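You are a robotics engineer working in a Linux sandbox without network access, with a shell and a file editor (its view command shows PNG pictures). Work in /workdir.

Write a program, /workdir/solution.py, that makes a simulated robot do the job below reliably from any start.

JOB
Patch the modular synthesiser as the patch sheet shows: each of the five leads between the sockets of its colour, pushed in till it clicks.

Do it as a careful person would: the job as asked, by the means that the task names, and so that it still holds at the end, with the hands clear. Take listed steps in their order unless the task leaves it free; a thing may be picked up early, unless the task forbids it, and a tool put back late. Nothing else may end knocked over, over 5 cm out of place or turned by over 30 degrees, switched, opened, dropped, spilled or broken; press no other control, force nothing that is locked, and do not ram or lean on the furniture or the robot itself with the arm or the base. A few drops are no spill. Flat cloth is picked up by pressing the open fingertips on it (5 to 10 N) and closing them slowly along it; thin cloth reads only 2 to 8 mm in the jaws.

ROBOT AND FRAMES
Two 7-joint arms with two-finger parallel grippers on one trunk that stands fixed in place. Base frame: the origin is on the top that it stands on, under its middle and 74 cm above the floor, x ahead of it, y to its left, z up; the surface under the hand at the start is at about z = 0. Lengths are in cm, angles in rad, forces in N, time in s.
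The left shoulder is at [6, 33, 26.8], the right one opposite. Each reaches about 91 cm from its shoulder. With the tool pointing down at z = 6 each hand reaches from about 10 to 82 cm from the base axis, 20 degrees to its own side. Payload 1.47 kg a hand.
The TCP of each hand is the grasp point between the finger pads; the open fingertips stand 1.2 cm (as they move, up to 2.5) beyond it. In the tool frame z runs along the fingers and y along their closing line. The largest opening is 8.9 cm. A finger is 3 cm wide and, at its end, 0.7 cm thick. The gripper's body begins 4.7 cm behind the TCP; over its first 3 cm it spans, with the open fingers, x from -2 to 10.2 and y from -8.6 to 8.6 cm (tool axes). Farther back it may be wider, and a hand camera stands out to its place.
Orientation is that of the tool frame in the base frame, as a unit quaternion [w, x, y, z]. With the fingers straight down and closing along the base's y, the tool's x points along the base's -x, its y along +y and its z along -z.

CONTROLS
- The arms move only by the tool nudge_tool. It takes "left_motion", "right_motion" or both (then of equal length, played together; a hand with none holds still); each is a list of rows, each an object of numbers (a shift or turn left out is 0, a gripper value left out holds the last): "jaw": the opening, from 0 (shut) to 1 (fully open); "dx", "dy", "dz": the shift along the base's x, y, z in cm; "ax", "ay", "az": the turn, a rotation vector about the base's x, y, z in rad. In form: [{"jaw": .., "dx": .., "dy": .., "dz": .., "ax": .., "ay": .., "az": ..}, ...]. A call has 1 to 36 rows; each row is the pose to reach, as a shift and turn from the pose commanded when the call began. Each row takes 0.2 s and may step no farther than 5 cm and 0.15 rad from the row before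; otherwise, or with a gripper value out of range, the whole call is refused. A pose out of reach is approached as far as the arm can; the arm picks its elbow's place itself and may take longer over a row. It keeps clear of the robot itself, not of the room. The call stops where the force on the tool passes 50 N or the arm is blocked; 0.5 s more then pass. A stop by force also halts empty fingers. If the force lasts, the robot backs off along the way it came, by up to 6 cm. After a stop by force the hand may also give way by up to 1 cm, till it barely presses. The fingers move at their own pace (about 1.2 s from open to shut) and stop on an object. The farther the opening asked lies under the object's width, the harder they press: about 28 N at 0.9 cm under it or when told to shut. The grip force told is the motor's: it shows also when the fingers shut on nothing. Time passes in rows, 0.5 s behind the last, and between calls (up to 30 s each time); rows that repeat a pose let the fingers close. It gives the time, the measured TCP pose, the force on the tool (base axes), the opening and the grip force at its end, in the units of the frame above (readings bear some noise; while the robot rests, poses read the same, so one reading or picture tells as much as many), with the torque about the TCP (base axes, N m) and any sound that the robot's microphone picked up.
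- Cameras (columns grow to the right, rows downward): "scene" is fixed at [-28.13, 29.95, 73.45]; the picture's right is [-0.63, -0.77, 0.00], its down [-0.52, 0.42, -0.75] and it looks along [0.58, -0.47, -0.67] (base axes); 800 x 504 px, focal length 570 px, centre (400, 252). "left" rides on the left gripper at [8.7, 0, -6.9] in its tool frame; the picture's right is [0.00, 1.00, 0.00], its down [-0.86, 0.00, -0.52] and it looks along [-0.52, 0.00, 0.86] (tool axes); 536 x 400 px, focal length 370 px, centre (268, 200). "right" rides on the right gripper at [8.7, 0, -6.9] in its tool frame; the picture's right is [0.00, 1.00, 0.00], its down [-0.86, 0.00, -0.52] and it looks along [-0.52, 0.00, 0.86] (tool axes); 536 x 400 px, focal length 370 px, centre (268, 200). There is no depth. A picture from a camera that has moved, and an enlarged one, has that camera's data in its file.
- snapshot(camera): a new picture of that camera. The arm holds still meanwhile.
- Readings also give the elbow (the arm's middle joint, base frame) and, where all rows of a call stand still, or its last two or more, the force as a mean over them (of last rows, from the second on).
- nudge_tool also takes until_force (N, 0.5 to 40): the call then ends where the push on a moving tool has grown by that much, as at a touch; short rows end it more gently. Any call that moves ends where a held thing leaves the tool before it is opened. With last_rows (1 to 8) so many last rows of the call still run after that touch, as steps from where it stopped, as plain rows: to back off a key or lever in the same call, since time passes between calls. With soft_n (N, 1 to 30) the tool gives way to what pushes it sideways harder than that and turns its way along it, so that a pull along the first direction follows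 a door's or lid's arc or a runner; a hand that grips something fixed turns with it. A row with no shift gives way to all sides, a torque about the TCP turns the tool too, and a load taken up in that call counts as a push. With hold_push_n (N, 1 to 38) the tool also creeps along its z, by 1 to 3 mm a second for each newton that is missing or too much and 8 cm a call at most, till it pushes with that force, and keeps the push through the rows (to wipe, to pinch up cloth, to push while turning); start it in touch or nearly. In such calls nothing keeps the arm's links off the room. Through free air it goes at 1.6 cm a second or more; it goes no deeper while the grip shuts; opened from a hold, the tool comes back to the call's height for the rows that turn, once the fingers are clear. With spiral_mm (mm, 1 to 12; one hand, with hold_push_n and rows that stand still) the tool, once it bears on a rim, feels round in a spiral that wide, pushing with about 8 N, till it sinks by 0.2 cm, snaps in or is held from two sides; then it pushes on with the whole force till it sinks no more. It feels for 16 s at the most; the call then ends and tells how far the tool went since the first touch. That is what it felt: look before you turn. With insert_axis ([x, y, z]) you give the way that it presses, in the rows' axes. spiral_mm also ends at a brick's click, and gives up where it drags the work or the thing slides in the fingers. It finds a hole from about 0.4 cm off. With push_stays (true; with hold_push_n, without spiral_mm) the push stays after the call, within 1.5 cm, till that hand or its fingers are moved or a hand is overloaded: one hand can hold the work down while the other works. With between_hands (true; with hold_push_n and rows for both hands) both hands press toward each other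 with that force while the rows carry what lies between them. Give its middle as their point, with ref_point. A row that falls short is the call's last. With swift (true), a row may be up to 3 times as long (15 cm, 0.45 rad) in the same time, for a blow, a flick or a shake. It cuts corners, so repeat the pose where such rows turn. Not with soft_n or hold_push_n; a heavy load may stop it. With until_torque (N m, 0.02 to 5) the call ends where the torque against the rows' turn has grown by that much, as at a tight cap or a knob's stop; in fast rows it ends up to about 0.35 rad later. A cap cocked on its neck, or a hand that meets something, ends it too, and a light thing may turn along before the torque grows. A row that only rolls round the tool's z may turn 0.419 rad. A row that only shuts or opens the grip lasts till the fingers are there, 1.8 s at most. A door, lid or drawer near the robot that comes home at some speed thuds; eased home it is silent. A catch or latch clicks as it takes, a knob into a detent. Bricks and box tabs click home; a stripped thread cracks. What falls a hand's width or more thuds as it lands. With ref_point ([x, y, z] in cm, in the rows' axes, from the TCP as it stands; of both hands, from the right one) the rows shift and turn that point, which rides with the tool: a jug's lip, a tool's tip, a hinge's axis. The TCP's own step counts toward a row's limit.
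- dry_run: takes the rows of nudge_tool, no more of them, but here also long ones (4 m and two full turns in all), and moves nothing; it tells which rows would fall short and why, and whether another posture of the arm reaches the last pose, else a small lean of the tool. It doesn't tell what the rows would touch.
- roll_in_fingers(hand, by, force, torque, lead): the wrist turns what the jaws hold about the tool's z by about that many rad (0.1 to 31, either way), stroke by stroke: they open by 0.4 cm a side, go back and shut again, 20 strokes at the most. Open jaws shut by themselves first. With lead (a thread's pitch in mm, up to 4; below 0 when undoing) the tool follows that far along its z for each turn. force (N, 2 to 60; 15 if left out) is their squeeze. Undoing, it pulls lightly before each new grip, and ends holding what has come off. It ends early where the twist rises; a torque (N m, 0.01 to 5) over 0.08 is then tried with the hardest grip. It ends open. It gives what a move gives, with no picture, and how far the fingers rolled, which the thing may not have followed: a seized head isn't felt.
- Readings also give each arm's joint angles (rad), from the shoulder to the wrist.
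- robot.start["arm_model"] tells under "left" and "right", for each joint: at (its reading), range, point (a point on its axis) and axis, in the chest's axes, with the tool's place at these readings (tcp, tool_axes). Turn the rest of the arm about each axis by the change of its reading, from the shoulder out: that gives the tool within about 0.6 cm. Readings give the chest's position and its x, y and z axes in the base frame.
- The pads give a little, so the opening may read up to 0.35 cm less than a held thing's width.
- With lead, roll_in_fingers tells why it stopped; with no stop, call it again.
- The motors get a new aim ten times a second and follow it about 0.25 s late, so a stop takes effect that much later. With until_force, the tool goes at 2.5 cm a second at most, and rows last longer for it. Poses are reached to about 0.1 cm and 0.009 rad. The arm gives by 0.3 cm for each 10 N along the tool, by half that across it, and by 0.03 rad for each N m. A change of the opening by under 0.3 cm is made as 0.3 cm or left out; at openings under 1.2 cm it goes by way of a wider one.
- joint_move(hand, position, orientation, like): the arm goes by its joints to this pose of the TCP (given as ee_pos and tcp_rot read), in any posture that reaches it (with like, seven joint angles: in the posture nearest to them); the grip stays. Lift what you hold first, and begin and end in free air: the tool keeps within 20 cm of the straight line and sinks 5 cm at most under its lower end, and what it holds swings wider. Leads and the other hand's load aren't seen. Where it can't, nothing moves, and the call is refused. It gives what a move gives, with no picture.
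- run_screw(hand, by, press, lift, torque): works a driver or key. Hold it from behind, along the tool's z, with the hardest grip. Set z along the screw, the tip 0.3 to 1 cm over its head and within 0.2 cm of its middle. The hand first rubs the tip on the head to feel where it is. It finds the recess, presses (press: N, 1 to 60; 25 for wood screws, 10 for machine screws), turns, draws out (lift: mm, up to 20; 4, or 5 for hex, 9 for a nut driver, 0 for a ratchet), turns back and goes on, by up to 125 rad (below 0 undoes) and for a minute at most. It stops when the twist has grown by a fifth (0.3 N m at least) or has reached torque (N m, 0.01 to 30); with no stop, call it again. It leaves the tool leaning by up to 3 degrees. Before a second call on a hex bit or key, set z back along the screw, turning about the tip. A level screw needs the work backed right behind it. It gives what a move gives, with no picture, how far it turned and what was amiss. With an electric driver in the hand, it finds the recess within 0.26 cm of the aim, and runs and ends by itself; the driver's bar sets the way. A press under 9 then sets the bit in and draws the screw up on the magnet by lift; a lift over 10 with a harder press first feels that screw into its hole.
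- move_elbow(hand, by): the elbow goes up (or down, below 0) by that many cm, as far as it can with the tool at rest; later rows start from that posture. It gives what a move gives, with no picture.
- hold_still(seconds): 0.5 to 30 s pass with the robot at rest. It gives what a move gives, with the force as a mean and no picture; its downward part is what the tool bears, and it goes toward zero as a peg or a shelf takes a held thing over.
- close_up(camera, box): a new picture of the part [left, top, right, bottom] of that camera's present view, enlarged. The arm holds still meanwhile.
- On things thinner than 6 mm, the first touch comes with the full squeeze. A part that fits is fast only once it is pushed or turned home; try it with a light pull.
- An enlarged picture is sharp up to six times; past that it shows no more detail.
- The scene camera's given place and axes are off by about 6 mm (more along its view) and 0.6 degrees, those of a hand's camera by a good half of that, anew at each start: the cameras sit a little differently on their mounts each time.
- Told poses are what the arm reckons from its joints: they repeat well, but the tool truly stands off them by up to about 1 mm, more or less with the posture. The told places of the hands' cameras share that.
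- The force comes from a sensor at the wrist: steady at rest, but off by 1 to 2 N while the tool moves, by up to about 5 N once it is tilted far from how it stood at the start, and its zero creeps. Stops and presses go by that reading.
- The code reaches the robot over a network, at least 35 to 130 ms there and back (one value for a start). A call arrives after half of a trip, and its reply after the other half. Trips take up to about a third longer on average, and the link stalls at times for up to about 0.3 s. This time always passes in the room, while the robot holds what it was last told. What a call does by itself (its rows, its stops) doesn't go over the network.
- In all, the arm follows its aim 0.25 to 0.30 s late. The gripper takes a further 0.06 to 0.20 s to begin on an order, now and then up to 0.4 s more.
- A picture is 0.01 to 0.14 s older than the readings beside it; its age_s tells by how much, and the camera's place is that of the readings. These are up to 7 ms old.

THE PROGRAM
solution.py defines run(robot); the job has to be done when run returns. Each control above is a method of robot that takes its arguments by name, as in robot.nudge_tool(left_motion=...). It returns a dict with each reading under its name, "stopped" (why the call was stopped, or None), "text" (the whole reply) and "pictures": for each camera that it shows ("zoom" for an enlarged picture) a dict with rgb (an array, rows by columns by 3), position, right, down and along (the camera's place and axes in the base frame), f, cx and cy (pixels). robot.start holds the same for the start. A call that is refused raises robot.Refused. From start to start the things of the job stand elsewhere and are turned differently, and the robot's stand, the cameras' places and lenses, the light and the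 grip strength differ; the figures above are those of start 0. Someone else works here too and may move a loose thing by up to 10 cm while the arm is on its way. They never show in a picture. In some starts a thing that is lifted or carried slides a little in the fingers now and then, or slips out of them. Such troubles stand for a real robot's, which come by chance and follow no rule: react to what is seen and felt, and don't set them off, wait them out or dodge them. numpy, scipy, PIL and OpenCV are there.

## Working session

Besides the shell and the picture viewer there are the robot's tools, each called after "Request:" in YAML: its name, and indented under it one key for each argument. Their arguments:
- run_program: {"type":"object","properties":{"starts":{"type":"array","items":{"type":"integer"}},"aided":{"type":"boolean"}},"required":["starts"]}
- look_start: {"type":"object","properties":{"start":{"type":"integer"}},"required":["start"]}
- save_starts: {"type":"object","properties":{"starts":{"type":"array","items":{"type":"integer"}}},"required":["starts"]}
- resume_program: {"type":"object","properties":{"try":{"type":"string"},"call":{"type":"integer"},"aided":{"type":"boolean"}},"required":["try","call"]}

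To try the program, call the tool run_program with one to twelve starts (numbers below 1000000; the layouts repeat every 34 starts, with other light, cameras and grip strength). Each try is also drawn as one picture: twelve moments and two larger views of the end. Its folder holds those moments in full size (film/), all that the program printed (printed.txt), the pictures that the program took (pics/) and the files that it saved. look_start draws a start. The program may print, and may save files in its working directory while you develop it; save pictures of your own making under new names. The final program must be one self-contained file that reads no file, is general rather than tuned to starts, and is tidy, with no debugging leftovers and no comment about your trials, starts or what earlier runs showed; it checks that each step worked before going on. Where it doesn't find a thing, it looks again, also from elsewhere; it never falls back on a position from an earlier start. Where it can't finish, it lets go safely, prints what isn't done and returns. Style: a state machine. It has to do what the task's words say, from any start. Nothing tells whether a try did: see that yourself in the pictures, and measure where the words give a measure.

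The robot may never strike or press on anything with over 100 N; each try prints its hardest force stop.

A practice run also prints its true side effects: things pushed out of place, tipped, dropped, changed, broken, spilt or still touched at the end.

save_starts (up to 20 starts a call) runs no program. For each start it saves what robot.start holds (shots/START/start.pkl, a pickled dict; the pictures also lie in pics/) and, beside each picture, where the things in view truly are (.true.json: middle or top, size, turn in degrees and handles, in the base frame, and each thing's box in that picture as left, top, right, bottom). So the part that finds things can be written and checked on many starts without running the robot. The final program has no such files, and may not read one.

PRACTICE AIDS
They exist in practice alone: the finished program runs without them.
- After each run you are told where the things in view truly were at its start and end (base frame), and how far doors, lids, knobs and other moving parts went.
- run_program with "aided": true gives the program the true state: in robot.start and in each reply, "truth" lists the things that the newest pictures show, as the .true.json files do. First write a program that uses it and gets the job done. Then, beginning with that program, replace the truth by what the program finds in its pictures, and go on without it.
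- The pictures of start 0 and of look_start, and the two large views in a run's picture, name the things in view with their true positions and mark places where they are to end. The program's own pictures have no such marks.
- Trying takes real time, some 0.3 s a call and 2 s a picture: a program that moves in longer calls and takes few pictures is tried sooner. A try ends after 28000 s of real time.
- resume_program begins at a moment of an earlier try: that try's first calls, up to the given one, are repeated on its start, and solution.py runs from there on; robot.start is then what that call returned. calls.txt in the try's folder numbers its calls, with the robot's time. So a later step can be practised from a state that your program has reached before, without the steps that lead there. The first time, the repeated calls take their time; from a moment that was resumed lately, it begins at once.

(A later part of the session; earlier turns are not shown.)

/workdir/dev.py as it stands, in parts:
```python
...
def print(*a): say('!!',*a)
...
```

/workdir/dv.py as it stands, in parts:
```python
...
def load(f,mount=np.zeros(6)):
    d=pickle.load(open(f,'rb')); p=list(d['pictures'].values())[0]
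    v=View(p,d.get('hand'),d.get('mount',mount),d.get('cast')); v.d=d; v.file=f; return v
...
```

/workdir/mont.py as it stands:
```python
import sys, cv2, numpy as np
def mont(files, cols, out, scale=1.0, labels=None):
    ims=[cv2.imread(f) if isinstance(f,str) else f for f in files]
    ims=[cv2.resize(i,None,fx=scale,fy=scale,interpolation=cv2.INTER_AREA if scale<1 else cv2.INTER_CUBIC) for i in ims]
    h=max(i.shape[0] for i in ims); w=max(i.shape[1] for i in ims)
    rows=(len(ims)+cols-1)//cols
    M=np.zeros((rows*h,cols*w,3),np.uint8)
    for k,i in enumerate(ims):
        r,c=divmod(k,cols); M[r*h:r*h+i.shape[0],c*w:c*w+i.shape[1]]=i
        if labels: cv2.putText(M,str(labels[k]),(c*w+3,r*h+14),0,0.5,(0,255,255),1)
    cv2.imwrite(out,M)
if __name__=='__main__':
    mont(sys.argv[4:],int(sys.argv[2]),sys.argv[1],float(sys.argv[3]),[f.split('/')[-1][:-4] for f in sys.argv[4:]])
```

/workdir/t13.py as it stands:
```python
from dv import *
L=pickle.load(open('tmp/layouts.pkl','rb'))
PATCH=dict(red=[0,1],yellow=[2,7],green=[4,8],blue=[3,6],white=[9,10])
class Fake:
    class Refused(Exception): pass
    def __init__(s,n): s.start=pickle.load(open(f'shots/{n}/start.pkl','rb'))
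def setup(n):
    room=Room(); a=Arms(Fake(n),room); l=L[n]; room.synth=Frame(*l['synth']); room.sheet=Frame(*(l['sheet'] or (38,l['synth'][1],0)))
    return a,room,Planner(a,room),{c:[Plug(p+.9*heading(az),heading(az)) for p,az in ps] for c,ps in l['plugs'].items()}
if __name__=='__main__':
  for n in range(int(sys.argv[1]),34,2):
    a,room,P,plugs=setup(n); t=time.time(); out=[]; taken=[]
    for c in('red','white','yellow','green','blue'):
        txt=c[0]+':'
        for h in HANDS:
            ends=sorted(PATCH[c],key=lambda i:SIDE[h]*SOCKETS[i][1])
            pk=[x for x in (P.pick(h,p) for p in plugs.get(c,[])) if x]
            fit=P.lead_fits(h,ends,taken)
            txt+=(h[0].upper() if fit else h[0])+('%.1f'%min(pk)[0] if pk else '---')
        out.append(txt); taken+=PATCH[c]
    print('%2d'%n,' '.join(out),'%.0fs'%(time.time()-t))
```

```bash
cd /workdir; cat src/b_motion.py; cat src/a_geom.py | sed -n 1,130p
```

```text
# ------------------------------------------------------------------- motion

SHEET_HALF, SHEET_DEPTH, SHEET_HEIGHT = 21.0, 10.6, 29.5
SHEET_LEAN = np.radians(15.0)
NO_CORD = np.zeros((0, 3))
MAST = np.array([(0, 0, 2, 4.6), (0, 0, 6, 4.0)]
                + [(x, 0, 9.3, 3.0) for x in (5.2, 2, -2, -7)]
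                + [(-0.27 * h, 0, 10 + h, 3.0) for h in range(4, 56, 5)]
                + [(-12, 0, 74, 9.0)])


def box_distance(points, low, high):
    beyond = np.maximum(np.asarray(low) - points, points - np.asarray(high))
    return np.linalg.norm(np.maximum(beyond, 0), axis=-1) + np.minimum(beyond.max(-1), 0)


def ball_distance(a, a_radii, b, b_radii):
    return (np.linalg.norm(a[:, None] - b[None], axis=-1) - a_radii[:, None] - b_radii).min()


class Room:
    """What the arms have to keep clear of."""

    def __init__(self):
        self.synth = None
        self.sheet = None
        self.cord_height = 0.0
        self.cord = NO_CORD

    def hides(self, eye, point):
        """Whether something that stands on the table is in the way of a look at a point."""
        points = point + np.linspace(0, 1, 60)[:, None] ** 2 * (eye - point)
        shoulders = np.array([(6, 33), (6, -33), (0, 0)])
        radii = np.where(points[:, 2:] < 3, [7.6, 7.6, 5.2], [5.5, 5.5, 3.5])
        hidden = (np.linalg.norm(points[:, None, :2] - shoulders, axis=-1) < radii).any(1)
        hidden &= points[:, 2] < 25
        hidden |= box_distance(self.synth.to_local(points), np.r_[-CASE_HALF, 0], np.r_[CASE_HALF, 5.1]) < 0
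        if self.sheet is not None:
            hidden |= self.sheet_distance(points) <= 0
        return hidden.any()

    def sheet_distance(self, points):
        """The distance from the sheet and from the wall behind it."""
        if self.sheet is None:
            return np.minimum(box_distance(points, (35, -45, 0), (60, 35, 30)), 44 - points[:, 0])
        x, y, z = self.sheet.to_local(points).T
        face = z * np.sin(SHEET_LEAN) - x * np.cos(SHEET_LEAN)
        outside = np.maximum(np.c_[face, np.abs(y) - SHEET_HALF, z - SHEET_HEIGHT], 0)
        behind, aside, _ = (points - self.sheet.origin).T
        return np.minimum(np.linalg.norm(outside, axis=1), SHEET_DEPTH - 0.5 - 0.04 * np.abs(aside) - behind)

    def clearance(self, balls, working):
        """The least gap of one arm.  A working hand may come near its work."""
        points, radii = balls[MOVING], RADII[MOVING]
        gap = ball_distance(points, radii, MAST[:, :3], MAST[:, 3])
        gap = min(gap, (self.sheet_distance(points) - radii).min())
        if len(self.cord) and not working:
            gap = min(gap, ball_distance(points, radii, self.cord, 1.5))
        low = points[:, 2] - radii - (0.0 if working else 6.0)
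        gap = min(gap, low[:-6].min() if working else low.min())
        if self.synth is not None:
            local = self.synth.to_local(points)
            top = PANEL_Z - 0.4 if working else max(KNOB_Z, self.cord_height)
            case = box_distance(local, np.r_[-CASE_HALF, 0], np.r_[CASE_HALF, top])
            knobs = box_distance(local, (3.6, -13.4, 0), (5.2, 13.4, KNOB_Z))
            gap = min(gap, (np.minimum(case, knobs) - radii).min())
        return gap


class Arms:
    """Both arms: readings, checked straight moves and routes through free air."""

    def __init__(self, robot, room):
        self.robot, self.room = robot, room
        chest = np.array(robot.start["chest position"])
        self.chain = {h: Chain(robot.start["arm_model"][h], chest) for h in HANDS}
        self.pose = {h: np.array([0, 0, 0, 180.0, 0, 0]) for h in HANDS}
        self.q, self.width, self.force = {}, {}, {}
        self.random = np.random.default_rng(0)
        self.sounds = set()
        self.refused = {h: [] for h in HANDS}
        self._read(robot.start)
        self.home = {h: self.chain[h].posture(np.array([25, 50 * SIDE[h], 40, 45 * SIDE[h], 0, 0]), 0)
                     for h in HANDS}

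    def _read(self, reply):
        for hand in HANDS:
            w, x, y, z = reply[hand + "_tcp_rot"]
            axes = Rotation.from_quat([x, y, z, w]).as_matrix()
            self.pose[hand] = np.r_[reply[hand + "_ee_pos"], angles_of(axes, self.pose[hand][3])]
            self.q[hand] = np.array(reply[hand + "_joint angles"], float)
            self.width[hand] = reply[hand + "_grip_width"]
            self.force[hand] = np.array(reply[hand + "_wrist_force"], float)

    def call(self, control, **arguments):
        try:
            reply = getattr(self.robot, control)(**arguments)
        except self.robot.Refused as refusal:
            raise Trouble(f"{control} was refused: {refusal}")
        if "left_ee_pos" in reply:
            self._read(reply)
        self.sounds.update(re.findall(r"\w+", " ".join(re.findall(r"heard:(.*)", reply["text"]))))
        return reply

    # Foreseeing moves.

    def gap(self, q, working=False, openings=None, moving=HANDS):
        """The least gap of the moving arms to the room, themselves and the other arm."""
        openings = {**self.width, **(openings or {})}
        balls = {h: self.chain[h].balls(q[h], openings[h]) for h in q}
        gaps = []
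        for hand, b in balls.items():
            if hand in moving:
                gaps.append(self.room.clearance(b, working))
                gaps.append(ball_distance(b[FOREHAND], RADII[FOREHAND], b[TRUNK], RADII[TRUNK]) - 1.2)
        if len(balls) == 2:
            keep = slice(0, -8) if working else slice(None)
            left, right = balls["left"], balls["right"]
            gaps.append(ball_distance(left[keep], RADII[keep], right, RADII))
            gaps.append(ball_distance(left, RADII, right[keep], RADII[keep]))
            gaps.append(ball_distance(left[ARM], RADII[ARM], right[ARM], RADII[ARM]) - 1.5)
            for a, b in ((left, right), (right, left)):  # the robot keeps this much from its upper arms
                gaps.append(ball_distance(a[FOREHAND], RADII[FOREHAND], b[TRUNK], RADII[TRUNK]) - 5.6)
        return min(gaps)

    def shuns(self, hand, q):
        """Whether a posture lies near one to which the arm has refused to go."""
        return any(np.abs(q - posture).max() < 0.15 for posture in self.refused[hand])

    def trace(self, steps, q, openings=None, margin=0.1):
        """The joint angles after straight moves near the work, or None where they would not do."""
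        q = dict(q)
        for goals in steps:
            starts = {h: self.pose_of(h, q[h], goals[h][3]) for h in goals}
            least = min(margin, self.gap(q, True, openings, goals) - 0.1)
            slack = {h: min(0.03, self.chain[h].slack(q[h]) - 0.01) for h in goals}
            count = max(row_count(starts[h], goals[h], 4.0, 10.0) for h in goals)
            for i in range(1, count + 1):
                for hand in goals:
                    before = q[hand]
                    q[hand] = self.chain[hand].solve(starts[hand] + (goals[hand] - starts[hand]) * i / count, before)
                    if q[hand] is None or self.chain[hand].slack(q[hand]) < slack[hand] \
                            or np.abs(q[hand] - before).max() > 0.7:
                        return None
                if self.gap(q, True, openings, goals) < least:
                    return None
        return q

    def pose_of(self, hand, q, near):
        tcp, axes = self.chain[hand].forward(q)[:2]
        return np.r_[tcp, angles_of(axes, near)]

    def can_follow(self, hand, poses):
        """Whether a hand can go straight through some poses from where it is."""
        return self.trace([{hand: pose} for pose in poses], self.q) is not None

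    def stances(self, hand, pose, others, then=(), jaw=None):
        """Postures for a pose from which the moves `then` are possible too, with those they end in."""
        openings = {hand: jaw or self.width[hand]}
        for swivel in (0, 0.7, -0.7):
            q = {**others, hand: self.chain[hand].posture(pose, swivel)}
            if q[hand] is not None and self.gap(q, True, openings, [hand]) > 1.0 and not self.shuns(hand, q[hand]):
                last = self.trace([{hand: p} for p in then], q, openings, 0.25)
                if last:
                    yield q[hand], last[hand]

    def swings(self, hand, start, goal, margin, floor):
        """Whether one arm can go from one posture straight to another through free air."""
        count = int(np.ceil((np.abs(goal - start) * (16, 16, 12, 12, 7, 7, 3)).max())) + 1
        shares = np.arange(1, count + 1) / count
        for share in np.r_[shares[2::3], shares[::3], shares[1::3]]:
            q = start + (goal - start) * share
            if self.shuns(hand, q) or self.chain[hand].forward(q)[0][2] < floor \
                    or self.gap({**self.q, hand: q}, moving=[hand]) < margin:
                return False
        return True

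    def route(self, hand, goal, floor=0.0):
        """Postures that lead an arm to a posture with its tool above `floor`, or None."""
        start = self.q[hand]
        margin = min([1.5] + [self.gap({**self.q, hand: q}, moving=[hand]) - 0.4 for q in (start, goal)])
        if self.swings(hand, start, goal, margin, floor):
            return [goal]
        trees = [[start]], [[goal]]
        for attempt in range(90):
            share = self.random.uniform(-0.1, 1.1, 7) if attempt > 1 else np.full(7, attempt)
            via = start + (goal - start) * share
            via[1:6] = (-0.8, 0, 2.0, 0, 1.85) + self.random.normal(0, min(0.3, 0.03 * attempt), 5)
            if attempt % 3 == 2:
                via[0] += self.random.normal(0, 0.6)
            if self.chain[hand].slack(via) < 0.1 or self.gap({**self.q, hand: via}, moving=[hand]) < 1.5:
                continue
            ways = []
            for tree in trees:
                near = sorted(tree, key=lambda way: np.abs(way[-1] - via)[:6].sum() + len(way))[:3]
                ways.append(next((w + [via] for w in near if self.swings(hand, w[-1], via, margin, floor)), None))
                if ways[-1]:
                    tree.append(ways[-1])
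            if all(ways):
                return ways[0][1:] + ways[1][-2::-1]
        return None

    # Moving.

    def travel(self, hand, goal, then=(), jaw=None, floor=0.0):
        """Bring a hand through free air to a pose from which the moves `then` are possible.

        Tells whether there was a way.
        """
        return any(self.swing(hand, q, floor) for q, _ in self.stances(hand, goal, self.q, then, jaw))

    def swing(self, hand, goal, floor=0.0):
        """Bring an arm through free air to a posture.  Tells whether there was a way."""
        for _ in range(3):
            way = None if self.shuns(hand, goal) else self.route(hand, goal, floor)
            if way is None or all(self.swing_straight(hand, via) for via in way):
                return way is not None
        return False

    def swing_straight(self, hand, goal):
        """Turn the joints to a posture.  Tells whether the arm agreed to."""
        start = self.q[hand]
        count = int(np.ceil(np.abs(goal - start)[:6].max() / 1.0))
        for i in range(1, count + 1):
            q = start + (goal - start) * i / count
            tcp, axes = self.chain[hand].forward(q)[:2]
            x, y, z, w = Rotation.from_matrix(axes).as_quat()
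            try:
                reply = self.call("joint_move", hand=hand, position=tcp.tolist(),
                                  orientation=[w, x, y, z], like=q.tolist())
            except Trouble:
                self.refused[hand] += [p for p in (q, (q + self.q[hand]) / 2)
                                       if min(np.abs(p - safe).max() for safe in (self.q[hand], self.home[hand])) > 0.2]
                return False
            if reply["stopped"]:
                raise Trouble(reply["stopped"])
        return True

    def move(self, goals, jaw=None, step=4.0, rest=0, attempts=2, **options):
        """Move in a straight line.  Tells whether a touch that was felt for ended it."""
        goals = {h: np.r_[g[:3], self.pose[h][3] + wrap(g[3] - self.pose[h][3]), g[4:]]
                 for h, g in goals.items()}
        starts = {h: self.pose[h].copy() for h in goals}
        count = max(row_count(starts[h], goals[h], step, 7.5) for h in goals)
        shares = list(np.arange(1, count + 1) / count) + [1.0] * rest
        for first in range(0, len(shares), 36):
            part = shares[first:first + 36]
            motion = {h + "_motion": self.rows(h, [starts[h] + (goals[h] - starts[h]) * s
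                                                   for s in part], jaw) for h in goals}
            reply = self.call("nudge_tool", **motion, **options)
            if reply["stopped"]:
                if "until_force" in options and "left the tool" not in reply["stopped"]:
                    return True
                raise Trouble(reply["stopped"])
        for hand, goal in goals.items():
            if attempts and (np.linalg.norm(self.pose[hand][:3] - goal[:3]) > 0.5
                             or np.abs(wrap(self.pose[hand][3:] - goal[3:])).max() > 3):
                if attempts == 1:
                    raise Trouble(f"the {hand} hand fell short")
                return self.move(goals, jaw, step, rest, attempts - 1, **options)
        return False

    def rows(self, hand, poses, jaw=None):
        here = self.pose[hand]
        back = axes_of(here).T
        rows = []
        for pose in poses:
            values = np.r_[pose[:3] - here[:3], rotvec_of(axes_of(pose) @ back)]
            rows.append(dict(zip(("dx", "dy", "dz", "ax", "ay", "az"), map(float, values))))
            if jaw is not None:
                rows[-1]["jaw"] = float(jaw / OPENING)
        return rows

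    def grip(self, hand, opening):
        """Set the fingers and tell how far apart they came to rest."""
        self.call("nudge_tool", **{hand + "_motion": [{"jaw": float(min(1, opening / OPENING))}] * 3})
        return self.width[hand]

    def feel_for_hole(self, hand):
        """Press down gently and feel round till the tool sinks."""
        self.call("nudge_tool", **{hand + "_motion": [{}] * 5}, hold_push_n=10, spiral_mm=4, insert_axis=[0, 0, -1])

    def at_home(self, hand):
        return np.abs(self.q[hand] - self.home[hand]).max() < 0.12

    def go_home(self, hand):
        if not self.at_home(hand) and not self.swing(hand, self.home[hand]):
            raise Trouble(f"the {hand} hand has no way back")

    def leave(self, hand, poses):
        """Go through poses that lead away from the work, as far as the arm gets."""
        for pose in poses:
            here = self.pose[hand]
            reachable = (here + (pose - here) * share for share in (1, 0.7, 0.4, 0.2))
            goal = next((p for p in reachable if self.can_follow(hand, [p])), None)
            if goal is not None:
                self.move({hand: goal}, step=1.5, attempts=0)


def row_count(start, goal, step, angle):
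    change = goal - start
    spin = np.hypot(change[3], change[4]) + abs(change[5])
    return max(1, int(np.ceil(max(np.linalg.norm(change[:3]) / step, spin / angle))))
"""Patch the modular synthesiser as its patch sheet shows.

A plug lies flat but has to go in upright, so both hands work on each lead.
The holder picks one plug up by its pin and lifts it till the other one hangs
free.  The inserter takes the hanging plug and pushes it home, then takes the
held plug over and pushes that one home too.

Lengths are in cm, forces in N and angles in degrees (joint angles in rad).
A pose is [x, y, z, azimuth of the hand's camera, tilt, roll].
"""
import copy
import enum
import itertools
import re

import cv2
import numpy as np
from scipy import ndimage
from scipy.optimize import least_squares
from scipy.spatial.transform import Rotation

HANDS = ("left", "right")
OTHER = {"left": "right", "right": "left"}
SIDE = {"left": 1, "right": -1}
COLOURS = ("red", "yellow", "green", "blue", "white")
UP = np.array([0.0, 0.0, 1.0])

# The gripper.
OPENING = 8.89
FINGER_REACH = 2.54
FINGER_HALF = 1.5

# A plug, measured along its axis from the front face of its barrel.
PIN_LENGTH, PIN_RADIUS = 1.4, 0.175
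BARREL_LENGTH, BARREL_RADIUS = 2.2, 0.6
GUARD_LENGTH, CORD_RADIUS = 1.0, 0.2

# The synthesiser, in its own frame (x to the rear, y to the left).
CASE_HALF = np.array([8.2, 16.0])
PANEL_Z, KNOB_Z = 4.8, 6.4
SOCKETS = np.array([(x, 12.5 - 5 * c) for x in (0.48, -4.42) for c in range(6)])
KNOBS = np.array([(4.4, 12.5 - 5 * c) for c in range(6)])


class Trouble(Exception):
    """A step did not work out."""


# ----------------------------------------------------------------- geometry

def unit(v):
    return np.asarray(v, float) / np.linalg.norm(v)


def heading(azimuth):
    a = np.radians(azimuth)
    return np.array([np.cos(a), np.sin(a), 0.0])


def azimuth_of(v):
    return np.degrees(np.arctan2(v[1], v[0]))


def wrap(angle):
    return (angle + 180.0) % 360.0 - 180.0


def turn(rotvec):
    return cv2.Rodrigues(np.asarray(rotvec, float))[0]


def rotvec_of(matrix):
    return cv2.Rodrigues(np.ascontiguousarray(matrix))[0].ravel()


def axes_of(pose):
    """The tool's axes.  At no tilt it points down; tilt > 0 lowers the camera."""
    azimuth, tilt, roll = np.radians(pose[3:])
    return (turn([0, 0, azimuth - np.pi]) @ turn([0, -tilt, 0]) @ turn([roll, 0, 0])
            * [-1, 1, -1])


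def angles_of(axes, near=0.0):
    yaw, pitch, roll = Rotation.from_matrix(axes * [-1, 1, -1]).as_euler("ZYX", degrees=True)
    return np.array([near + wrap(yaw + 180 - near), -pitch, roll])


def pose_at(point, azimuth, tilt=0.0, roll=0.0, ref=(0, 0, 0)):
    """The pose that puts the tool's point `ref` at `point`."""
    pose = np.r_[point, azimuth, tilt, roll].astype(float)
    pose[:3] -= axes_of(pose) @ ref
    return pose


def shifted(pose, shift):
    return pose + np.r_[shift, 0, 0, 0]


def to_base(pose, local):
    return pose[:3] + np.asarray(local) @ axes_of(pose).T


def to_tool(pose, point):
    return (np.asarray(point) - pose[:3]) @ axes_of(pose)


class Frame:
    """The place and turn of a thing that stands on the table."""

    def __init__(self, x, y, yaw):
        self.origin, self.yaw = np.array([x, y, 0.0]), yaw
        self.axes = turn([0, 0, np.radians(yaw)])

    def to_base(self, xy, z=0.0):
        return self.origin + np.asarray(xy) @ self.axes[:, :2].T + z * UP

    def to_local(self, points):
        return (np.asarray(points) - self.origin) @ self.axes


# --------------------------------------------------------------- kinematics

# Balls that cover an arm when it stands straight up: the number of joints
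# that carry the ball, its place from the shoulder, and its radius.
ARM_BALLS = np.array([
    (0, 0, 0, -24, 5.2), (0, 0, 0, -19, 5.0), (0, 0, 0, -14, 5.0), (0, 0, 0, -9, 5.2),
    (1, 0, -2, -2, 6.2), (2, 0, 6.5, 0, 5.8), (2, 0, 6, 7, 5.8), (2, 0, 2, 11, 6.0),
    (2, 0, 0, 17, 5.5), (3, 1, 0, 23, 6.0),
    (3, 5.2, 4, 29.3, 5.5), (3, 5.2, -4, 29.3, 5.5), (4, 1, 0, 35, 6.5), (4, -2.5, 0, 42, 5.2),
    (5, -2.5, 0, 49, 4.8), (5, -2.5, 0, 56, 5.8),
```

```bash
cd /workdir; cat tr.sh seg.sh dv.py t31.py; bash tr.sh 026 | cut -c1-170 | head -90; cat t15.py | head -90
```

```text
# usage: tr.sh runprefix -> troubles per run
for d in runs/$1*; do echo "== $(basename $d): $(grep '^END' $d/log.txt | sed 's/{.*}//' | cut -c1-24) $(grep -c . $d/log.txt)"; awk '/^[A-Z]/{n=$2; c=$5" "$6} /^!!/{sub(/^!! /,""); print "  "n" "substr(c,1,12)" "substr($0,1,80)}' $d/log.txt; done
# usage: seg.sh run from to : log lines for states whose call number lies in from..to
awk -v a=$2 -v b=$3 '/^[A-Z]/{n=substr($2,2)+0} n>=a && n<=b' runs/$1/log.txt | grep -v "^CHOOSE" | sed "s/stopped in row [0-9]* (\w* hand): //; s/the force on the tool changed by as much as[^[]*/TOUCH /; s/it sank and bears again[^[]*/SANK /; s/the force on the tool passed its limit/LIMIT/; s/\[\] \[(//; s/ real=[0-9]*//" | cut -c1-${4:-130}
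import pickle,sys,time,glob,os,json
for _f in sorted(glob.glob('/workdir/src/[a-z]_*.py')): exec(compile(open(_f).read(),_f,'exec'))
from mont import mont
np.set_printoptions(precision=2,suppress=True,linewidth=170)
def load(f,mount=np.zeros(6)):
    d=pickle.load(open(f,'rb')); p=list(d['pictures'].values())[0]
    v=View(p,d.get('hand'),d.get('mount',mount),d.get('cast')); v.d=d; v.file=f; return v
def bgr(v): return np.clip(v.rgb if hasattr(v,'rgb') else v,0,255).astype(np.uint8)[...,::-1].copy()
def pt(p,k=1): return tuple(int(round(x*k)) for x in p)
def draw(im,v,p,c=(255,0,255),k=1):
    px,_=outline_pixels(v,p.front[None],p.axis[None])
    for q in px[0]: cv2.circle(im,pt(q+.5-.5/k,k),1 if k>1 else 0,c,-1)
    return im
def crop(v,p,size=3.2,out=200,extra=()):
    c=v.project(p.along(-.9)); r=size*v.scale(p.front); k=out/(2*r)
    M=np.array([[k,0,out/2-k*c[0]],[0,k,out/2-k*c[1]]]); im=cv2.warpAffine(bgr(v),M,(out,out),flags=cv2.INTER_CUBIC)
    for pl,col in ((p,(255,0,255)),)+tuple((e,(255,255,0)) for e in extra):
        px,_=outline_pixels(v,pl.front[None],pl.axis[None])
        for q in px[0]: cv2.circle(im,pt(M@np.r_[q,1]),1,col,-1)
    return im
def truth_plugs(v,c=None):
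    return [t for t in v.d['truth'] if t['name']==(c or v.d['colour'])+' mini plug']
def logline(D,n,what):
    import re
    for l in open(D+'/log.txt'):
        m=re.match(r'\s+#(\d+) %s (\S+) \[(.*?)\] \[(.*?)\]'%what,l)
        if m and int(m.group(1))==n: return Plug([float(x) for x in m.group(3).split()],[float(x) for x in m.group(4).split()],float(m.group(2)))
from dv import *
import types
m=sys.modules['solmod']=types.ModuleType('solmod')
for k,v in list(globals().items()):
    if isinstance(v,type): setattr(m,k,v)
def job(f): return pickle.load(open(f,'rb'))[0]
def cases(pattern):
    for D in sorted(glob.glob(pattern)):
        L=open(D+'/log.txt').read().split('\n')
        for i,l in enumerate(L):
            if l.startswith('INSERT'):
                n=int(l.split()[1][1:]); seg=[]
                for x in L[i+1:]:
                    if not x.startswith('  '): break
                    seg.append(x)
                k=[i for i,x in enumerate(seg) if 'held_plug' in x]
                if not k: continue
                k=k[0]; j=job(D+'/job%03d.pk'%n); v=load(glob.glob(D+'/v%03d_*'%int(seg[k].split()[0][1:]))[0])
                z=float(re.search(r"\[\('\w+', \[\S+ \S+ (\S+)\]",seg[k-1]).group(1)); pose=v.d['pose'][v.d['hand']]
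                yield D[5:8]+'s'+D.split('start')[1]+'#%d'%n,j,v,pose,PANEL_Z+pose[2]-z
def truth(v,pose):
    t=min(truth_plugs(v),key=lambda t:np.linalg.norm(t['centre']-to_base(pose,(0,0,2.4))))
    return to_tool(pose,t['centre']),t['tilt']
PIV=(-15,-10,-6,-3,0,3,6,10,15)
def curve(like,held,pose,tip_level):
    closing, up = np.array([0.0, 1.0, 0.0]), UP @ axes_of(pose); fits=[]
    for pivot in PIV:
        axis = turn(np.radians(pivot) * closing) @ held.axis
        tip = held.along(-BARREL_LENGTH / 2) + (BARREL_LENGTH / 2 + PIN_LENGTH) * axis
        sight = tip - like.view.place
        tip += sight * (tip_level - to_base(pose, tip)[2]) / (sight @ up)
        family = Family(Plug(tip - PIN_LENGTH * axis, axis), [0.02 * up, 0.05 * closing, 0.4 * np.cross(up, closing)],
                        [0.015 * closing, 0.012 * np.cross(axis, closing)])
        fits.append(family.fit([like], 200, np.outer((-1,-.66,-.33,.33,.66,1),(0,0,1,0,0))))
    return fits
if __name__=='__main__':
  for tag,j,v,pose,lev in cases(sys.argv[1]):
    like=Likeness(v.in_tool(pose),j.colour,j.held.front,0 if j.colour=='white' else .5)
    F=curve(like,j.held,pose,lev); c,t=truth(v,pose); s=np.array([f.score for f in F])
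    print('%-12s'%tag,j.colour[0],'true %d'%t,'dc',(c-j.held.along(-.9))[::2],'%.2f'%s[4],(100*(s-s[4])).round().astype(int),'dtip %.2f'%((F[4].along(1.4)-j.held.along(1.4))@np.cross(UP@axes_of(pose),[0,1,0])),'ex',np.array([(f.along(-.9)-c)[0] for f in F])[[2,4,6]])
== 026_start0: END 0  122.8 222.1398551 24
  #0 None left SURVEY: the left camera could not be calibrated
  #31 None left SURVEY: the left camera could not be calibrated
  #44 None left SURVEY: the left camera could not be calibrated
  #51 None left SURVEY: the left camera could not be calibrated
  #65 None left SURVEY: the left camera could not be calibrated
  #72 None left SURVEY: the left camera could not be calibrated
== 026_start1: END 8  1105.7 2606.16184 153
  #505 blue left VERIFY: the blue lead has come out
  #526 blue left PUT_BACK: the blue lead is caught
  #530 blue left RECOVER: stopped in row 3 (right hand): the held thing left the tool; the comman
  #648 blue left Not patched: blue
== 026_start10: END 4  676.9 1640.181972 90
  #243 yellow right CATCH: the left hand does not hold the yellow plug
  #266 yellow right CATCH: the left hand fell short
  #290 yellow right CATCH: the yellow plug does not hang still in view
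  #322 yellow right CATCH: the left hand does not hold the yellow plug
  #345 yellow right CATCH: the yellow plug does not hang still in view
  #375 yellow right CATCH: the yellow plug does not hang still in view
== 026_start14: END 10  922.2 2238.28191 127
  #496 blue left All five leads are patched.
== 026_start16: END 4  811.6 1609.302181 111
  #155 white left PICK: the left hand does not hold the white plug
  #183 white left PICK: the left hand does not hold the white plug
  #227 yellow right PICK: the right hand does not hold the yellow plug
  #387 blue left CLEAR: the left hand does not hold the blue plug
  #419 blue left CLEAR: the left hand does not hold the blue plug
  #450 blue left CLEAR: the left hand does not hold the blue plug
== 026_start19: END 5  767.6 1826.889404 119
  #310 yellow right INSERT_SECOND: the yellow plug does not click in
  #344 yellow right INSERT_SECOND: the yellow plug does not click in
  #393 yellow right VERIFY: the red lead has come out
  #398 red right RECOVER: nudge_tool was refused: 1.001124859392576 is not a number from 0 to 1
  #401 red right RECOVER: nudge_tool was refused: 1.001124859392576 is not a number from 0 to 1
  #404 red right RECOVER: nudge_tool was refused: 1.001124859392576 is not a number from 0 to 1
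== 026_start2: END 0  217.4 357.3954725 24
  #0 None left SURVEY: the synthesiser has moved
  #46 None left SURVEY: the synthesiser has moved
  #66 None left SURVEY: the synthesiser has moved
  #92 None left SURVEY: the synthesiser has moved
  #112 None left SURVEY: the synthesiser has moved
  #138 None left SURVEY: the synthesiser has moved
== 026_start21: END 10  883.4 2146.81941 129
  #490 blue left All five leads are patched.
== 026_start25: END 6  926.7 2097.210509 118
  #321 green right PICK: the right hand does not hold the green plug
  #362 green right CATCH: the green plug does not hang still in view
  #390 green right CATCH: the green plug does not hang still in view
  #420 green right CATCH: the green plug does not hang still in view
  #451 green right CATCH: the green plug does not hang still in view
  #479 green right CATCH: the green plug does not hang still in view
== 026_start4: END 8  1356.1 2995.69977 193
  #46 red right PICK: the red lead is caught
  #83 red right PICK: stopped in row 2 (right hand): the held thing left the tool; the commanded
  #219 white left INSERT_SECOND: the white plug does not click in
  #389 green right PICK: the right hand does not hold the green plug
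  #780 red right Not patched: red
== 026_start7: END 0  100.1 188.9958498 24
  #0 None left SURVEY: the left camera could not be calibrated
  #24 None left SURVEY: the left camera could not be calibrated
  #38 None left SURVEY: the left camera could not be calibrated
  #45 None left SURVEY: the left camera could not be calibrated
  #59 None left SURVEY: the left camera could not be calibrated
  #66 None left SURVEY: the left camera could not be calibrated
== 026_start8: END 2  435.2 1007.911091 64
  #210 white left INSERT_SECOND: there is no way to the socket
  #214 white left INSERT_SECOND: there is no way to the socket
  #218 white left INSERT_SECOND: there is no way to the socket
  #222 white left INSERT_SECOND: there is no way to the socket
  #223 white left RECOVER: stopped in row 3 (right hand): the held thing left the tool; the comman
  #250 white left PUT_BACK: there is no place to lay the lead down
from t13 import *
import traceback
class Kin(Fake):
    def __init__(s,n):
        super().__init__(n); s.t=0; s.calls=0; s.mingap=9; s.job=None
    def bind(s,a): s.a=a; s.q=dict(a.q); s.w=dict(a.width)
    def reply(s):
        r=dict(stopped=None,text='heard: snap',time=s.t); s.calls+=1
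        for h in HANDS:
            p,R=s.a.chain[h].forward(s.q[h])[:2]; x,y,z,w=Rotation.from_matrix(R).as_quat()
            r.update({h+'_ee_pos':p,h+'_tcp_rot':[w,x,y,z],h+'_joint angles':s.q[h],h+'_grip_width':s.w[h],h+'_wrist_force':[0,0,0]})
        return r
    def hold_still(s,seconds): s.t+=seconds; return s.reply()
    def joint_move(s,hand,position,orientation,like):
        s.t+=.9+1.12*np.abs(s.q[hand]-like).max(); q=np.array(like); p,R=s.a.chain[hand].forward(q)[:2]
        s.q[hand]=s.a.chain[hand].solve(np.r_[p,angles_of(R)],q+np.random.normal(0,.02,7)*[1,0,1,0,1,0,1]); return s.reply()
    def nudge_tool(s,left_motion=None,right_motion=None,**k):
        M={h:m for h,m in(('left',left_motion),('right',right_motion)) if m}; base={h:s.a.chain[h].forward(s.q[h])[:2] for h in M}
        n=len(list(M.values())[0]); s.t+=.2*n+.6
        for i in range(n):
            for h,m in M.items():
                r=m[i]; g=lambda *ks:np.array([r.get(k,0.) for k in ks]); p,R=base[h]
                q=s.a.chain[h].solve(np.r_[p+g('dx','dy','dz'),angles_of(turn(g('ax','ay','az'))@R)],s.q[h])
                if q is None or s.a.chain[h].slack(q)<0: return s.reply()
                s.q[h]=q
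                if 'jaw' in r: s.w[h]=r['jaw']*OPENING or (.35 if s.job.state is State.PICK else 1.15)
            if k.get('until_force')==3 and s.job.state.name.startswith('INS') and s.job.held.in_base(s.a.pose_of(h,s.q[h],0)).along(1.4)[2]<4.8: return dict(s.reply(),stopped='touch')
            if s.calls: s.mingap=min(s.mingap,s.a.gap(s.q,True,s.w,M))
        return s.reply()
class FakeEyes(Eyes):
    def find_synth(s,h): s.arms.travel(h,camera_pose([24,-7,PANEL_Z],50,0,-22)); s.room.synth=Frame(*s.l['synth'])
    def read_patch(s,h): s.arms.travel(h,camera_pose([42,s.room.synth.origin[1],16],34,180,28)); s.room.sheet=Frame(*(s.l['sheet'] or (38,s.l['synth'][1],0))); return PATCH
    def calibrate(s,h): pass
    def look(s,*a): return None
    def follow_synth(s,*a): return True
    def refine_lying(s,h,c,p,e=()): return p,None
    def plug_in_air(s,h,c,g,poses,d,e=()):
        for p in poses: s.arms.move({h:p})
        return g,[]
    def held_plug(s,h,c,held,e=()): held.score=1; return held,None
    def standing_plug(s,h,c,m): return Plug(m,-UP)
    def socket_place(s,v,i): return s.room.synth.to_base(SOCKETS[i],PANEL_Z)
class FakeJob(Job):
    def note(s,v): pass
    def scan(s,h): pass
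    def search(s): return State.FINISH
def sim(n):
    np.random.seed(n)
    r=Kin(n); j=FakeJob(r); r.bind(j.arms); r.job=j; j.eyes=FakeEyes(j.arms,j.room); j.eyes.l=L[n]
    j.lying.update({c:[Plug(p+.9*heading(az),heading(az)) for p,az in ps] for c,ps in L[n]['plugs'].items()}); out=''; t=time.time()
    try:
        for i in range(60):
            if j.state in(State.FINISH,State.VERIFY): break
            if j.state in(State.PICK,State.CLEAR): out+=' %s%s%s%s'%('*' if j.state is State.CLEAR else '',j.colour[0],j.holder[0].upper(),'' if j.target[1]==(0,0) else '%d/%d'%j.target[1])
            if j.state is State.PUT_BACK: out+='^'
            j.steps+=1; j.state=getattr(j,j.state.name.lower())()
    except Trouble as e: out+=' !! %s %s @%d'%(j.state.name,e,[f.lineno for f in traceback.extract_tb(e.__traceback__) if 'j_job' in f.filename][-1])
    print('%2d'%n,out,'| %ds %dc gap %.1f cpu %.0f'%(r.t,r.calls,r.mingap,time.time()-t),flush=True); return j
if __name__=='__main__':
    for n in eval(sys.argv[1]): sim(n)
```

```bash
cd /workdir; cat sc.py; bash seg.sh 026_start16 150 460 150 | grep -v "plug_in_air\|held_plug\|standing\|TOUCH\|SANK" | head -60; ls runs/026_start16/v* | sed 's/.*\///' | tr '\n' ' ' | cut -c1-2500
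```

```text
# usage: sc.py run:call ... -> montage of the scene pictures taken at (or just after) those calls, or views 'run:vN'
from dv import *
ims=[]
for a in sys.argv[1:]:
    r,n=a.split(':'); D=glob.glob('runs/%s_start%s'%tuple(r.split('s')))[0]
    if n[0]=='v':
        f=min(glob.glob(D+'/v[0-9]*'),key=lambda f:abs(int(os.path.basename(f)[1:4])-int(n[1:]))); im=cv2.resize(bgr(load(f)),(536,400))
    else:
        fs=sorted(glob.glob(D+'/pics/*_scene.png')); f=min(fs,key=lambda f:abs(int(os.path.basename(f).split('_')[0])-int(n))); im=cv2.imread(f)[20:420,130:666]
    im=(255*(im/255.)**.75).astype(np.uint8); im=cv2.resize(im,(480,358),interpolation=cv2.INTER_AREA); cv2.putText(im,r+' '+os.path.basename(f),(4,16),0,.5,(255,0,255)); ims.append(im)
ims+=[ims[0]*0]*(-len(ims)%3 if len(ims)>3 else 0)
cv2.imwrite('tmp/a.png',np.vstack([np.hstack(ims[i:i+3]) for i in range(0,len(ims),3)]))
PICK #155 t=297 white left (0, 0)
   #158 refine_lying 0.89 [24.82 47.48  0.6 ] [-0.95  0.31 -0.01] err [-0.02  0.    0.  ] tilt 90/87
   #160 refine_lying 0.77 [25.1  47.39  0.62] [-0.95  0.32 -0.01] err [ 0.25 -0.09  0.02] tilt 89/87
!! PICK: the left hand does not hold the white plug
RECOVER #165 t=310 white left 
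SEARCH #171 t=321 white left 
   [22.97 -2.43  0.  ] 15.533268633730618 set() {'red': [], 'yellow': [([9.0, 24.0],), ([9.0, 19.0],)], 'green': [([32.0, -32.0],), ([34.0, -36.0],)],
PICK #183 t=339 white left (0, 0)
   #186 refine_lying 0.74 [24.89 47.53  0.66] [-0.95  0.32  0.05] err [ 0.04 -0.06  0.01] tilt 93/87
   #188 refine_lying 0.74 [25.26 47.41  0.66] [-0.94  0.32  0.05] err [ 0.41 -0.18  0.01] tilt 93/87
!! PICK: the left hand does not hold the white plug
RECOVER #193 t=354 white left 
SEARCH #199 t=366 white left 
   [23.03 -2.38  0.  ] 15.37935170073456 set() {'red': [], 'yellow': [([9.0, 24.0],), ([9.0, 19.0],)], 'green': [([32.0, -32.0],), ([34.0, -36.0],)], 
CLEAR #211 t=384 yellow left (0, -38)
   #215 refine_lying 1.02 [ 9.1  19.48  0.6 ] [-1.    0.02 -0.01] err [-0.1  -0.03  0.02] tilt 89/90
   #217 refine_lying 0.93 [ 9.13 19.51  0.61] [-1.    0.01 -0.03] err [-0.07  0.01  0.04] tilt 89/90
PICK #227 t=416 yellow right (0, 0)
   #235 refine_lying 0.72 [20.62 17.1   0.58] [-0.76 -0.65 -0.01] err [-0.   -0.02 -0.02] tilt 90/90
   #237 refine_lying 1.06 [20.61 17.09  0.65] [-0.76 -0.65 -0.01] err [-0.01 -0.03  0.05] tilt 90/90
!! PICK: the right hand does not hold the yellow plug
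RECOVER #243 t=441 yellow right 
SEARCH #251 t=456 yellow right 
   [23.04 -2.6   0.  ] 16.19164769690145 set() {'red': [], 'yellow': [([21.0, 17.0],), ([15.0, 23.0],)], 'green': [([34.0, -36.0],)], 'blue': [([22.0,
CLEAR #288 t=512 yellow left (0, 0)
   #291 refine_lying 0.91 [20.53 17.12  0.55] [-0.76 -0.65 -0.04] err [-0.08  0.01 -0.01] tilt 88/90
   #293 refine_lying 1.07 [20.51 17.14  0.64] [-0.76 -0.65 -0.01] err [-0.1   0.02  0.05] tilt 89/90
PICK #303 t=541 green right (0, 0)
   #307 refine_lying 0.82 [ 33.5  -35.83   0.67] [-0.91 -0.41  0.07] err [0.02 0.04 0.01] tilt 94/90
   #309 refine_lying 0.81 [ 33.5  -35.83   0.68] [-0.91 -0.4   0.07] err [0.02 0.03 0.02] tilt 94/90
CATCH #316 t=578 green right 
INSERT_FIRST #336 t=608 green right 
TAKE #356 t=642 green right 
INSERT_SECOND #372 t=667 green right 
CLEAR #387 t=696 blue left (0, -25)
   #392 refine_lying 0.91 [21.84 31.56  0.56] [-0.96 -0.28 -0.03] err [-0.1   0.01 -0.02] tilt 88/90
   #394 refine_lying 0.92 [21.85 31.55  0.61] [-0.96 -0.28 -0.01] err [-0.09  0.    0.02] tilt 89/90
!! CLEAR: the left hand does not hold the blue plug
RECOVER #400 t=716 blue left 
SEARCH #407 t=728 blue left 
   [22.9  -2.57  0.  ] 15.987544082154763 set() {'red': [], 'yellow': [([15.0, 22.0],), ([23.0, 18.0], 'yellow')], 'green': [], 'blue': [([22.0, 30.0]
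CLEAR #419 t=746 blue left (0, -25)
   #423 refine_lying 0.91 [21.82 31.56  0.56] [-0.96 -0.28 -0.04] err [-0.11  0.01 -0.01] tilt 88/90
   #425 refine_lying 0.93 [21.83 31.57  0.64] [-0.96 -0.28 -0.01] err [-0.1   0.02  0.05] tilt 90/90
!! CLEAR: the left hand does not hold the blue plug
RECOVER #431 t=764 blue left 
SEARCH #438 t=776 blue left 
   [22.88 -2.58  0.  ] 15.99741474193441 set() {'red': [], 'yellow': [([15.0, 22.0],), ([23.0, 18.0], 'yellow')], 'green': [], 'blue': [([22.0, 30.0],
CLEAR #450 t=794 blue left (0, -25)
   #454 refine_lying 0.90 [21.87 31.55  0.56] [-0.96 -0.28 -0.04] err [-0.07  0.   -0.  ] tilt 88/90
   #456 refine_lying 0.91 [21.87 31.57  0.58] [-0.96 -0.28 -0.02] err [-0.07  0.03 -0.  ] tilt 89/90
!! CLEAR: the left hand does not hold the blue plug
v011_survey_None.pkl v013_survey_None.pkl v015_survey_None.pkl v017_survey_None.pkl v019_survey_None.pkl v021_survey_None.pkl v023_survey_None.pkl v025_survey_None.pkl v027_survey_None.pkl v033_survey_None.pkl v035_survey_None.pkl v037_survey_None.pkl v039_survey_None.pkl v041_survey_None.pkl v043_survey_None.pkl v045_survey_None.pkl v049_clear_red.pkl v051_clear_red.pkl v064_pick_red.pkl v066_pick_red.pkl v080_catch_red.pkl v082_catch_red.pkl v084_catch_red.pkl v091_insert_first_red.pkl v095_insert_first_red.pkl v099_insert_first_red.pkl v104_insert_first_red.pkl v113_take_red.pkl v115_take_red.pkl v127_insert_second_red.pkl v131_insert_second_red.pkl v136_insert_second_red.pkl v143_clear_white.pkl v145_clear_white.pkl v158_pick_white.pkl v160_pick_white.pkl v177_search_white.pkl v179_search_white.pkl v181_search_white.pkl v186_pick_white.pkl v188_pick_white.pkl v205_search_white.pkl v207_search_white.pkl v209_search_white.pkl v215_clear_yellow.pkl v217_clear_yellow.pkl v235_pick_yellow.pkl v237_pick_yellow.pkl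 v257_search_yellow.pkl v259_search_yellow.pkl v261_search_yellow.pkl v263_search_yellow.pkl v267_search_yellow.pkl v270_search_yellow.pkl v276_search_yellow.pkl v278_search_yellow.pkl v280_search_yellow.pkl v283_search_yellow.pkl v285_search_yellow.pkl v291_clear_yellow.pkl v293_clear_yellow.pkl v307_pick_green.pkl v309_pick_green.pkl v323_catch_green.pkl v325_catch_green.pkl v328_catch_green.pkl v330_catch_green.pkl v332_catch_green.pkl v339_insert_first_green.pkl v343_insert_first_green.pkl v347_insert_first_green.pkl v352_insert_first_green.pkl v361_take_green.pkl v363_take_green.pkl v375_insert_second_green.pkl v379_insert_second_green.pkl v384_insert_second_green.pkl v392_clear_blue.pkl v394_clear_blue.pkl v413_search_blue.pkl v415_search_blue.pkl v417_search_blue.pkl v423_clear_blue.pkl v425_clear_blue.pkl v444_search_blue.pkl v446_search_blue.pkl v448_search_blue.pkl v454_clear_blue.pkl v456_clear_blue.pkl 
```

```bash
cd /workdir; python sc.py 026s16:v392 026s16:v394 026s16:v415 026s16:v235 026s16:v237 026s16:v41; python - <<'E'
from dv import *
for f in ['v392_clear_blue','v235_pick_yellow','v415_search_blue']:
    v=load('runs/026_start16/%s.pkl'%f); print(f,v.d['pose'][v.d['hand']],v.d['width'],v.d['synth'])
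    for t in v.d['truth']:
        if 'plug' in t['name']: print('   ',t['name'],t['centre'],t.get('turn'),t.get('tilt'))
E
```

```text
v392_clear_blue [ 26.5   32.67  15.05 193.26 -25.01  -0.12] {'left': 4.96, 'right': 2.0} (np.float64(22.850299940159598), np.float64(-2.5832820230781475), np.float64(15.998766107216056))
    red mini plug [20.0, 9.6, 5.8] None 0
    red mini plug [21.4, 4.7, 5.7] None 0
    yellow mini plug [16.1, 22.8, 0.6] None 90
    yellow mini plug [23.9, 18.2, 0.6] None 90
    green mini plug [18.0, -1.4, 5.7] None 0
    green mini plug [25.5, -9.7, 5.7] None 0
    blue mini plug [22.8, 31.8, 0.6] None 90
    blue mini plug [23.2, 30.2, 0.6] None 90
    white mini plug [25.1, 43.2, 0.6] None 90
    white mini plug [25.8, 47.4, 0.6] None 87
v235_pick_yellow [  24.21   20.42   14.64 -155.29    0.2    -0.16] {'left': 2.55, 'right': 5.0} (np.float64(23.029594231678434), np.float64(-2.3779124711368076), np.float64(15.37935170073456))
    red mini plug [20.1, 9.7, 5.8] None 0
    red mini plug [21.5, 4.9, 5.7] None 1
    yellow mini plug [15.5, 23.1, 0.6] None 90
    yellow mini plug [21.3, 17.7, 0.6] None 90
    green mini plug [33.3, -33.6, 0.6] None 90
    green mini plug [34.3, -35.5, 0.6] None 90
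    blue mini plug [22.8, 31.8, 0.6] None 90
    blue mini plug [23.2, 30.1, 0.6] None 90
    white mini plug [25.1, 43.2, 0.6] None 90
    white mini plug [25.8, 47.4, 0.6] None 87
v415_search_blue [ 21.96  21.97  31.77 450.09 -24.83   0.02] {'left': 8.88, 'right': 2.0} (np.float64(22.895079316467022), np.float64(-2.5671295818730924), np.float64(15.987544082154763))
    red mini plug [20.0, 9.6, 5.8] None 0
    red mini plug [21.4, 4.7, 5.7] None 0
    yellow mini plug [16.1, 22.8, 0.6] None 90
    yellow mini plug [23.9, 18.2, 0.6] None 90
    green mini plug [18.0, -1.4, 5.7] None 0
    green mini plug [25.5, -9.7, 5.7] None 0
    blue mini plug [22.8, 31.8, 0.6] None 90
    blue mini plug [23.2, 30.2, 0.6] None 90
    white mini plug [25.1, 43.2, 0.6] None 90
    white mini plug [25.8, 47.4, 0.6] None 87
```

View /workdir/tmp/a.png

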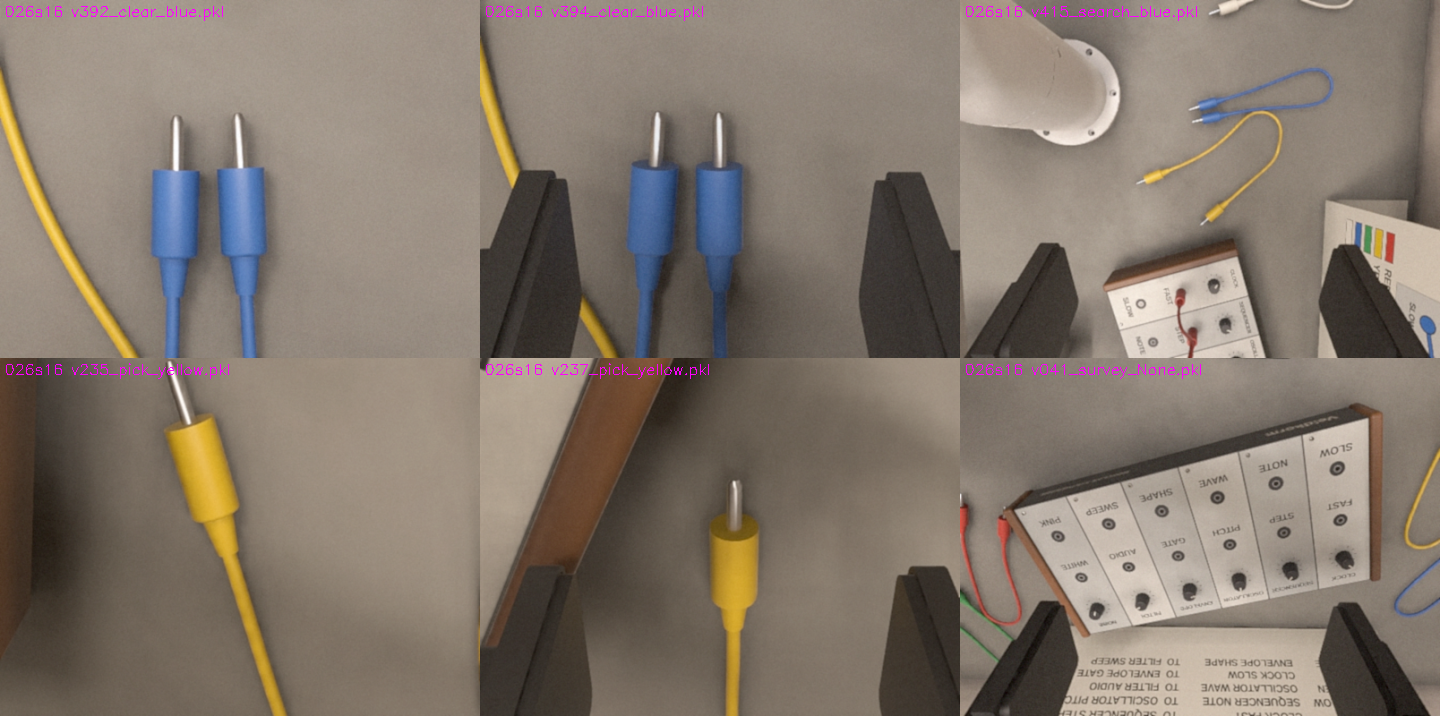

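```bash
cd /workdir; bash seg.sh 026_start10 240 380 150 | head -50; bash seg.sh 026_start25 360 430 150 | head -30; ls runs/026_start10/v*catch_yellow* runs/026_start25/v*catch_green* | sed 's/.*\///; s/_.*//' | tr '\n' ' '
```

```text
CATCH #243 t=458 yellow right 
   #252 plug_in_air 0.91 [ 17.26 -16.1   23.45] [ 0.13  0.32 -0.94] err [-0.06 -0.08  0.09] tilt 20/21
   #254 plug_in_air 0.73 [ 17.26 -16.08  23.44] [ 0.13  0.33 -0.93] err [0.84 2.42 0.18] tilt 21/24
!! CATCH: the left hand does not hold the yellow plug
RECOVER #258 t=480 yellow right 
CATCH #266 t=494 yellow right 
   #276 plug_in_air 0.67 [ 17.36 -17.05  22.97] [-0.05  0.29 -0.95] err [-0.09 -0.02  0.13] tilt 17/21
   #278 plug_in_air 0.73 [ 17.42 -17.07  22.93] [ 0.09  0.34 -0.94] err [-0.16 -0.07  0.07] tilt 20/21
!! CATCH: the left hand fell short
RECOVER #282 t=513 yellow right 
CATCH #290 t=524 yellow right 
   plug_in_air none
   plug_in_air none
   #311 plug_in_air 0.63 [ 19.52 -17.33  22.78] [ 0.07  0.29 -0.95] err [ 0.36 -0.49 -0.26] tilt 18/20
   plug_in_air none
!! CATCH: the yellow plug does not hang still in view
RECOVER #314 t=557 yellow right 
CATCH #322 t=570 yellow right 
   #331 plug_in_air 0.78 [ 19.05 -16.79  23.25] [ 0.01  0.3  -0.95] err [-0.06  0.04  0.21] tilt 18/20
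   #333 plug_in_air 0.66 [ 19.05 -16.71  23.21] [ 0.01  0.34 -0.94] err [ 0.84  0.98 -0.04] tilt 20/21
!! CATCH: the left hand does not hold the yellow plug
RECOVER #337 t=589 yellow right 
CATCH #345 t=603 yellow right 
   plug_in_air none
   plug_in_air none
   plug_in_air none
!! CATCH: the yellow plug does not hang still in view
RECOVER #366 t=633 yellow right 
CATCH #375 t=646 yellow right 
   plug_in_air none
   plug_in_air none
   plug_in_air none
!! CATCH: the yellow plug does not hang still in view
CATCH #362 t=707 green right 
   plug_in_air none
   plug_in_air none
   plug_in_air none
!! CATCH: the green plug does not hang still in view
RECOVER #382 t=742 green right 
CATCH #390 t=756 green right 
   plug_in_air none
   plug_in_air none
   plug_in_air none
!! CATCH: the green plug does not hang still in view
RECOVER #411 t=788 green right 
CATCH #420 t=802 green right 
   plug_in_air none
   plug_in_air none
   plug_in_air none
!! CATCH: the green plug does not hang still in view
v250 v252 v254 v274 v276 v278 v299 v301 v304 v306 v309 v311 v313 v329 v331 v333 v353 v355 v358 v360 v363 v365 v384 v386 v389 v391 v394 v396 v369 v371 v374 v376 v379 v381 v398 v400 v403 v405 v408 v410 v429 v431 v434 v436 v439 v441 v458 v460 v463 v465 v468 v470 v487 v489 v492 v494 v497 v499 
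```

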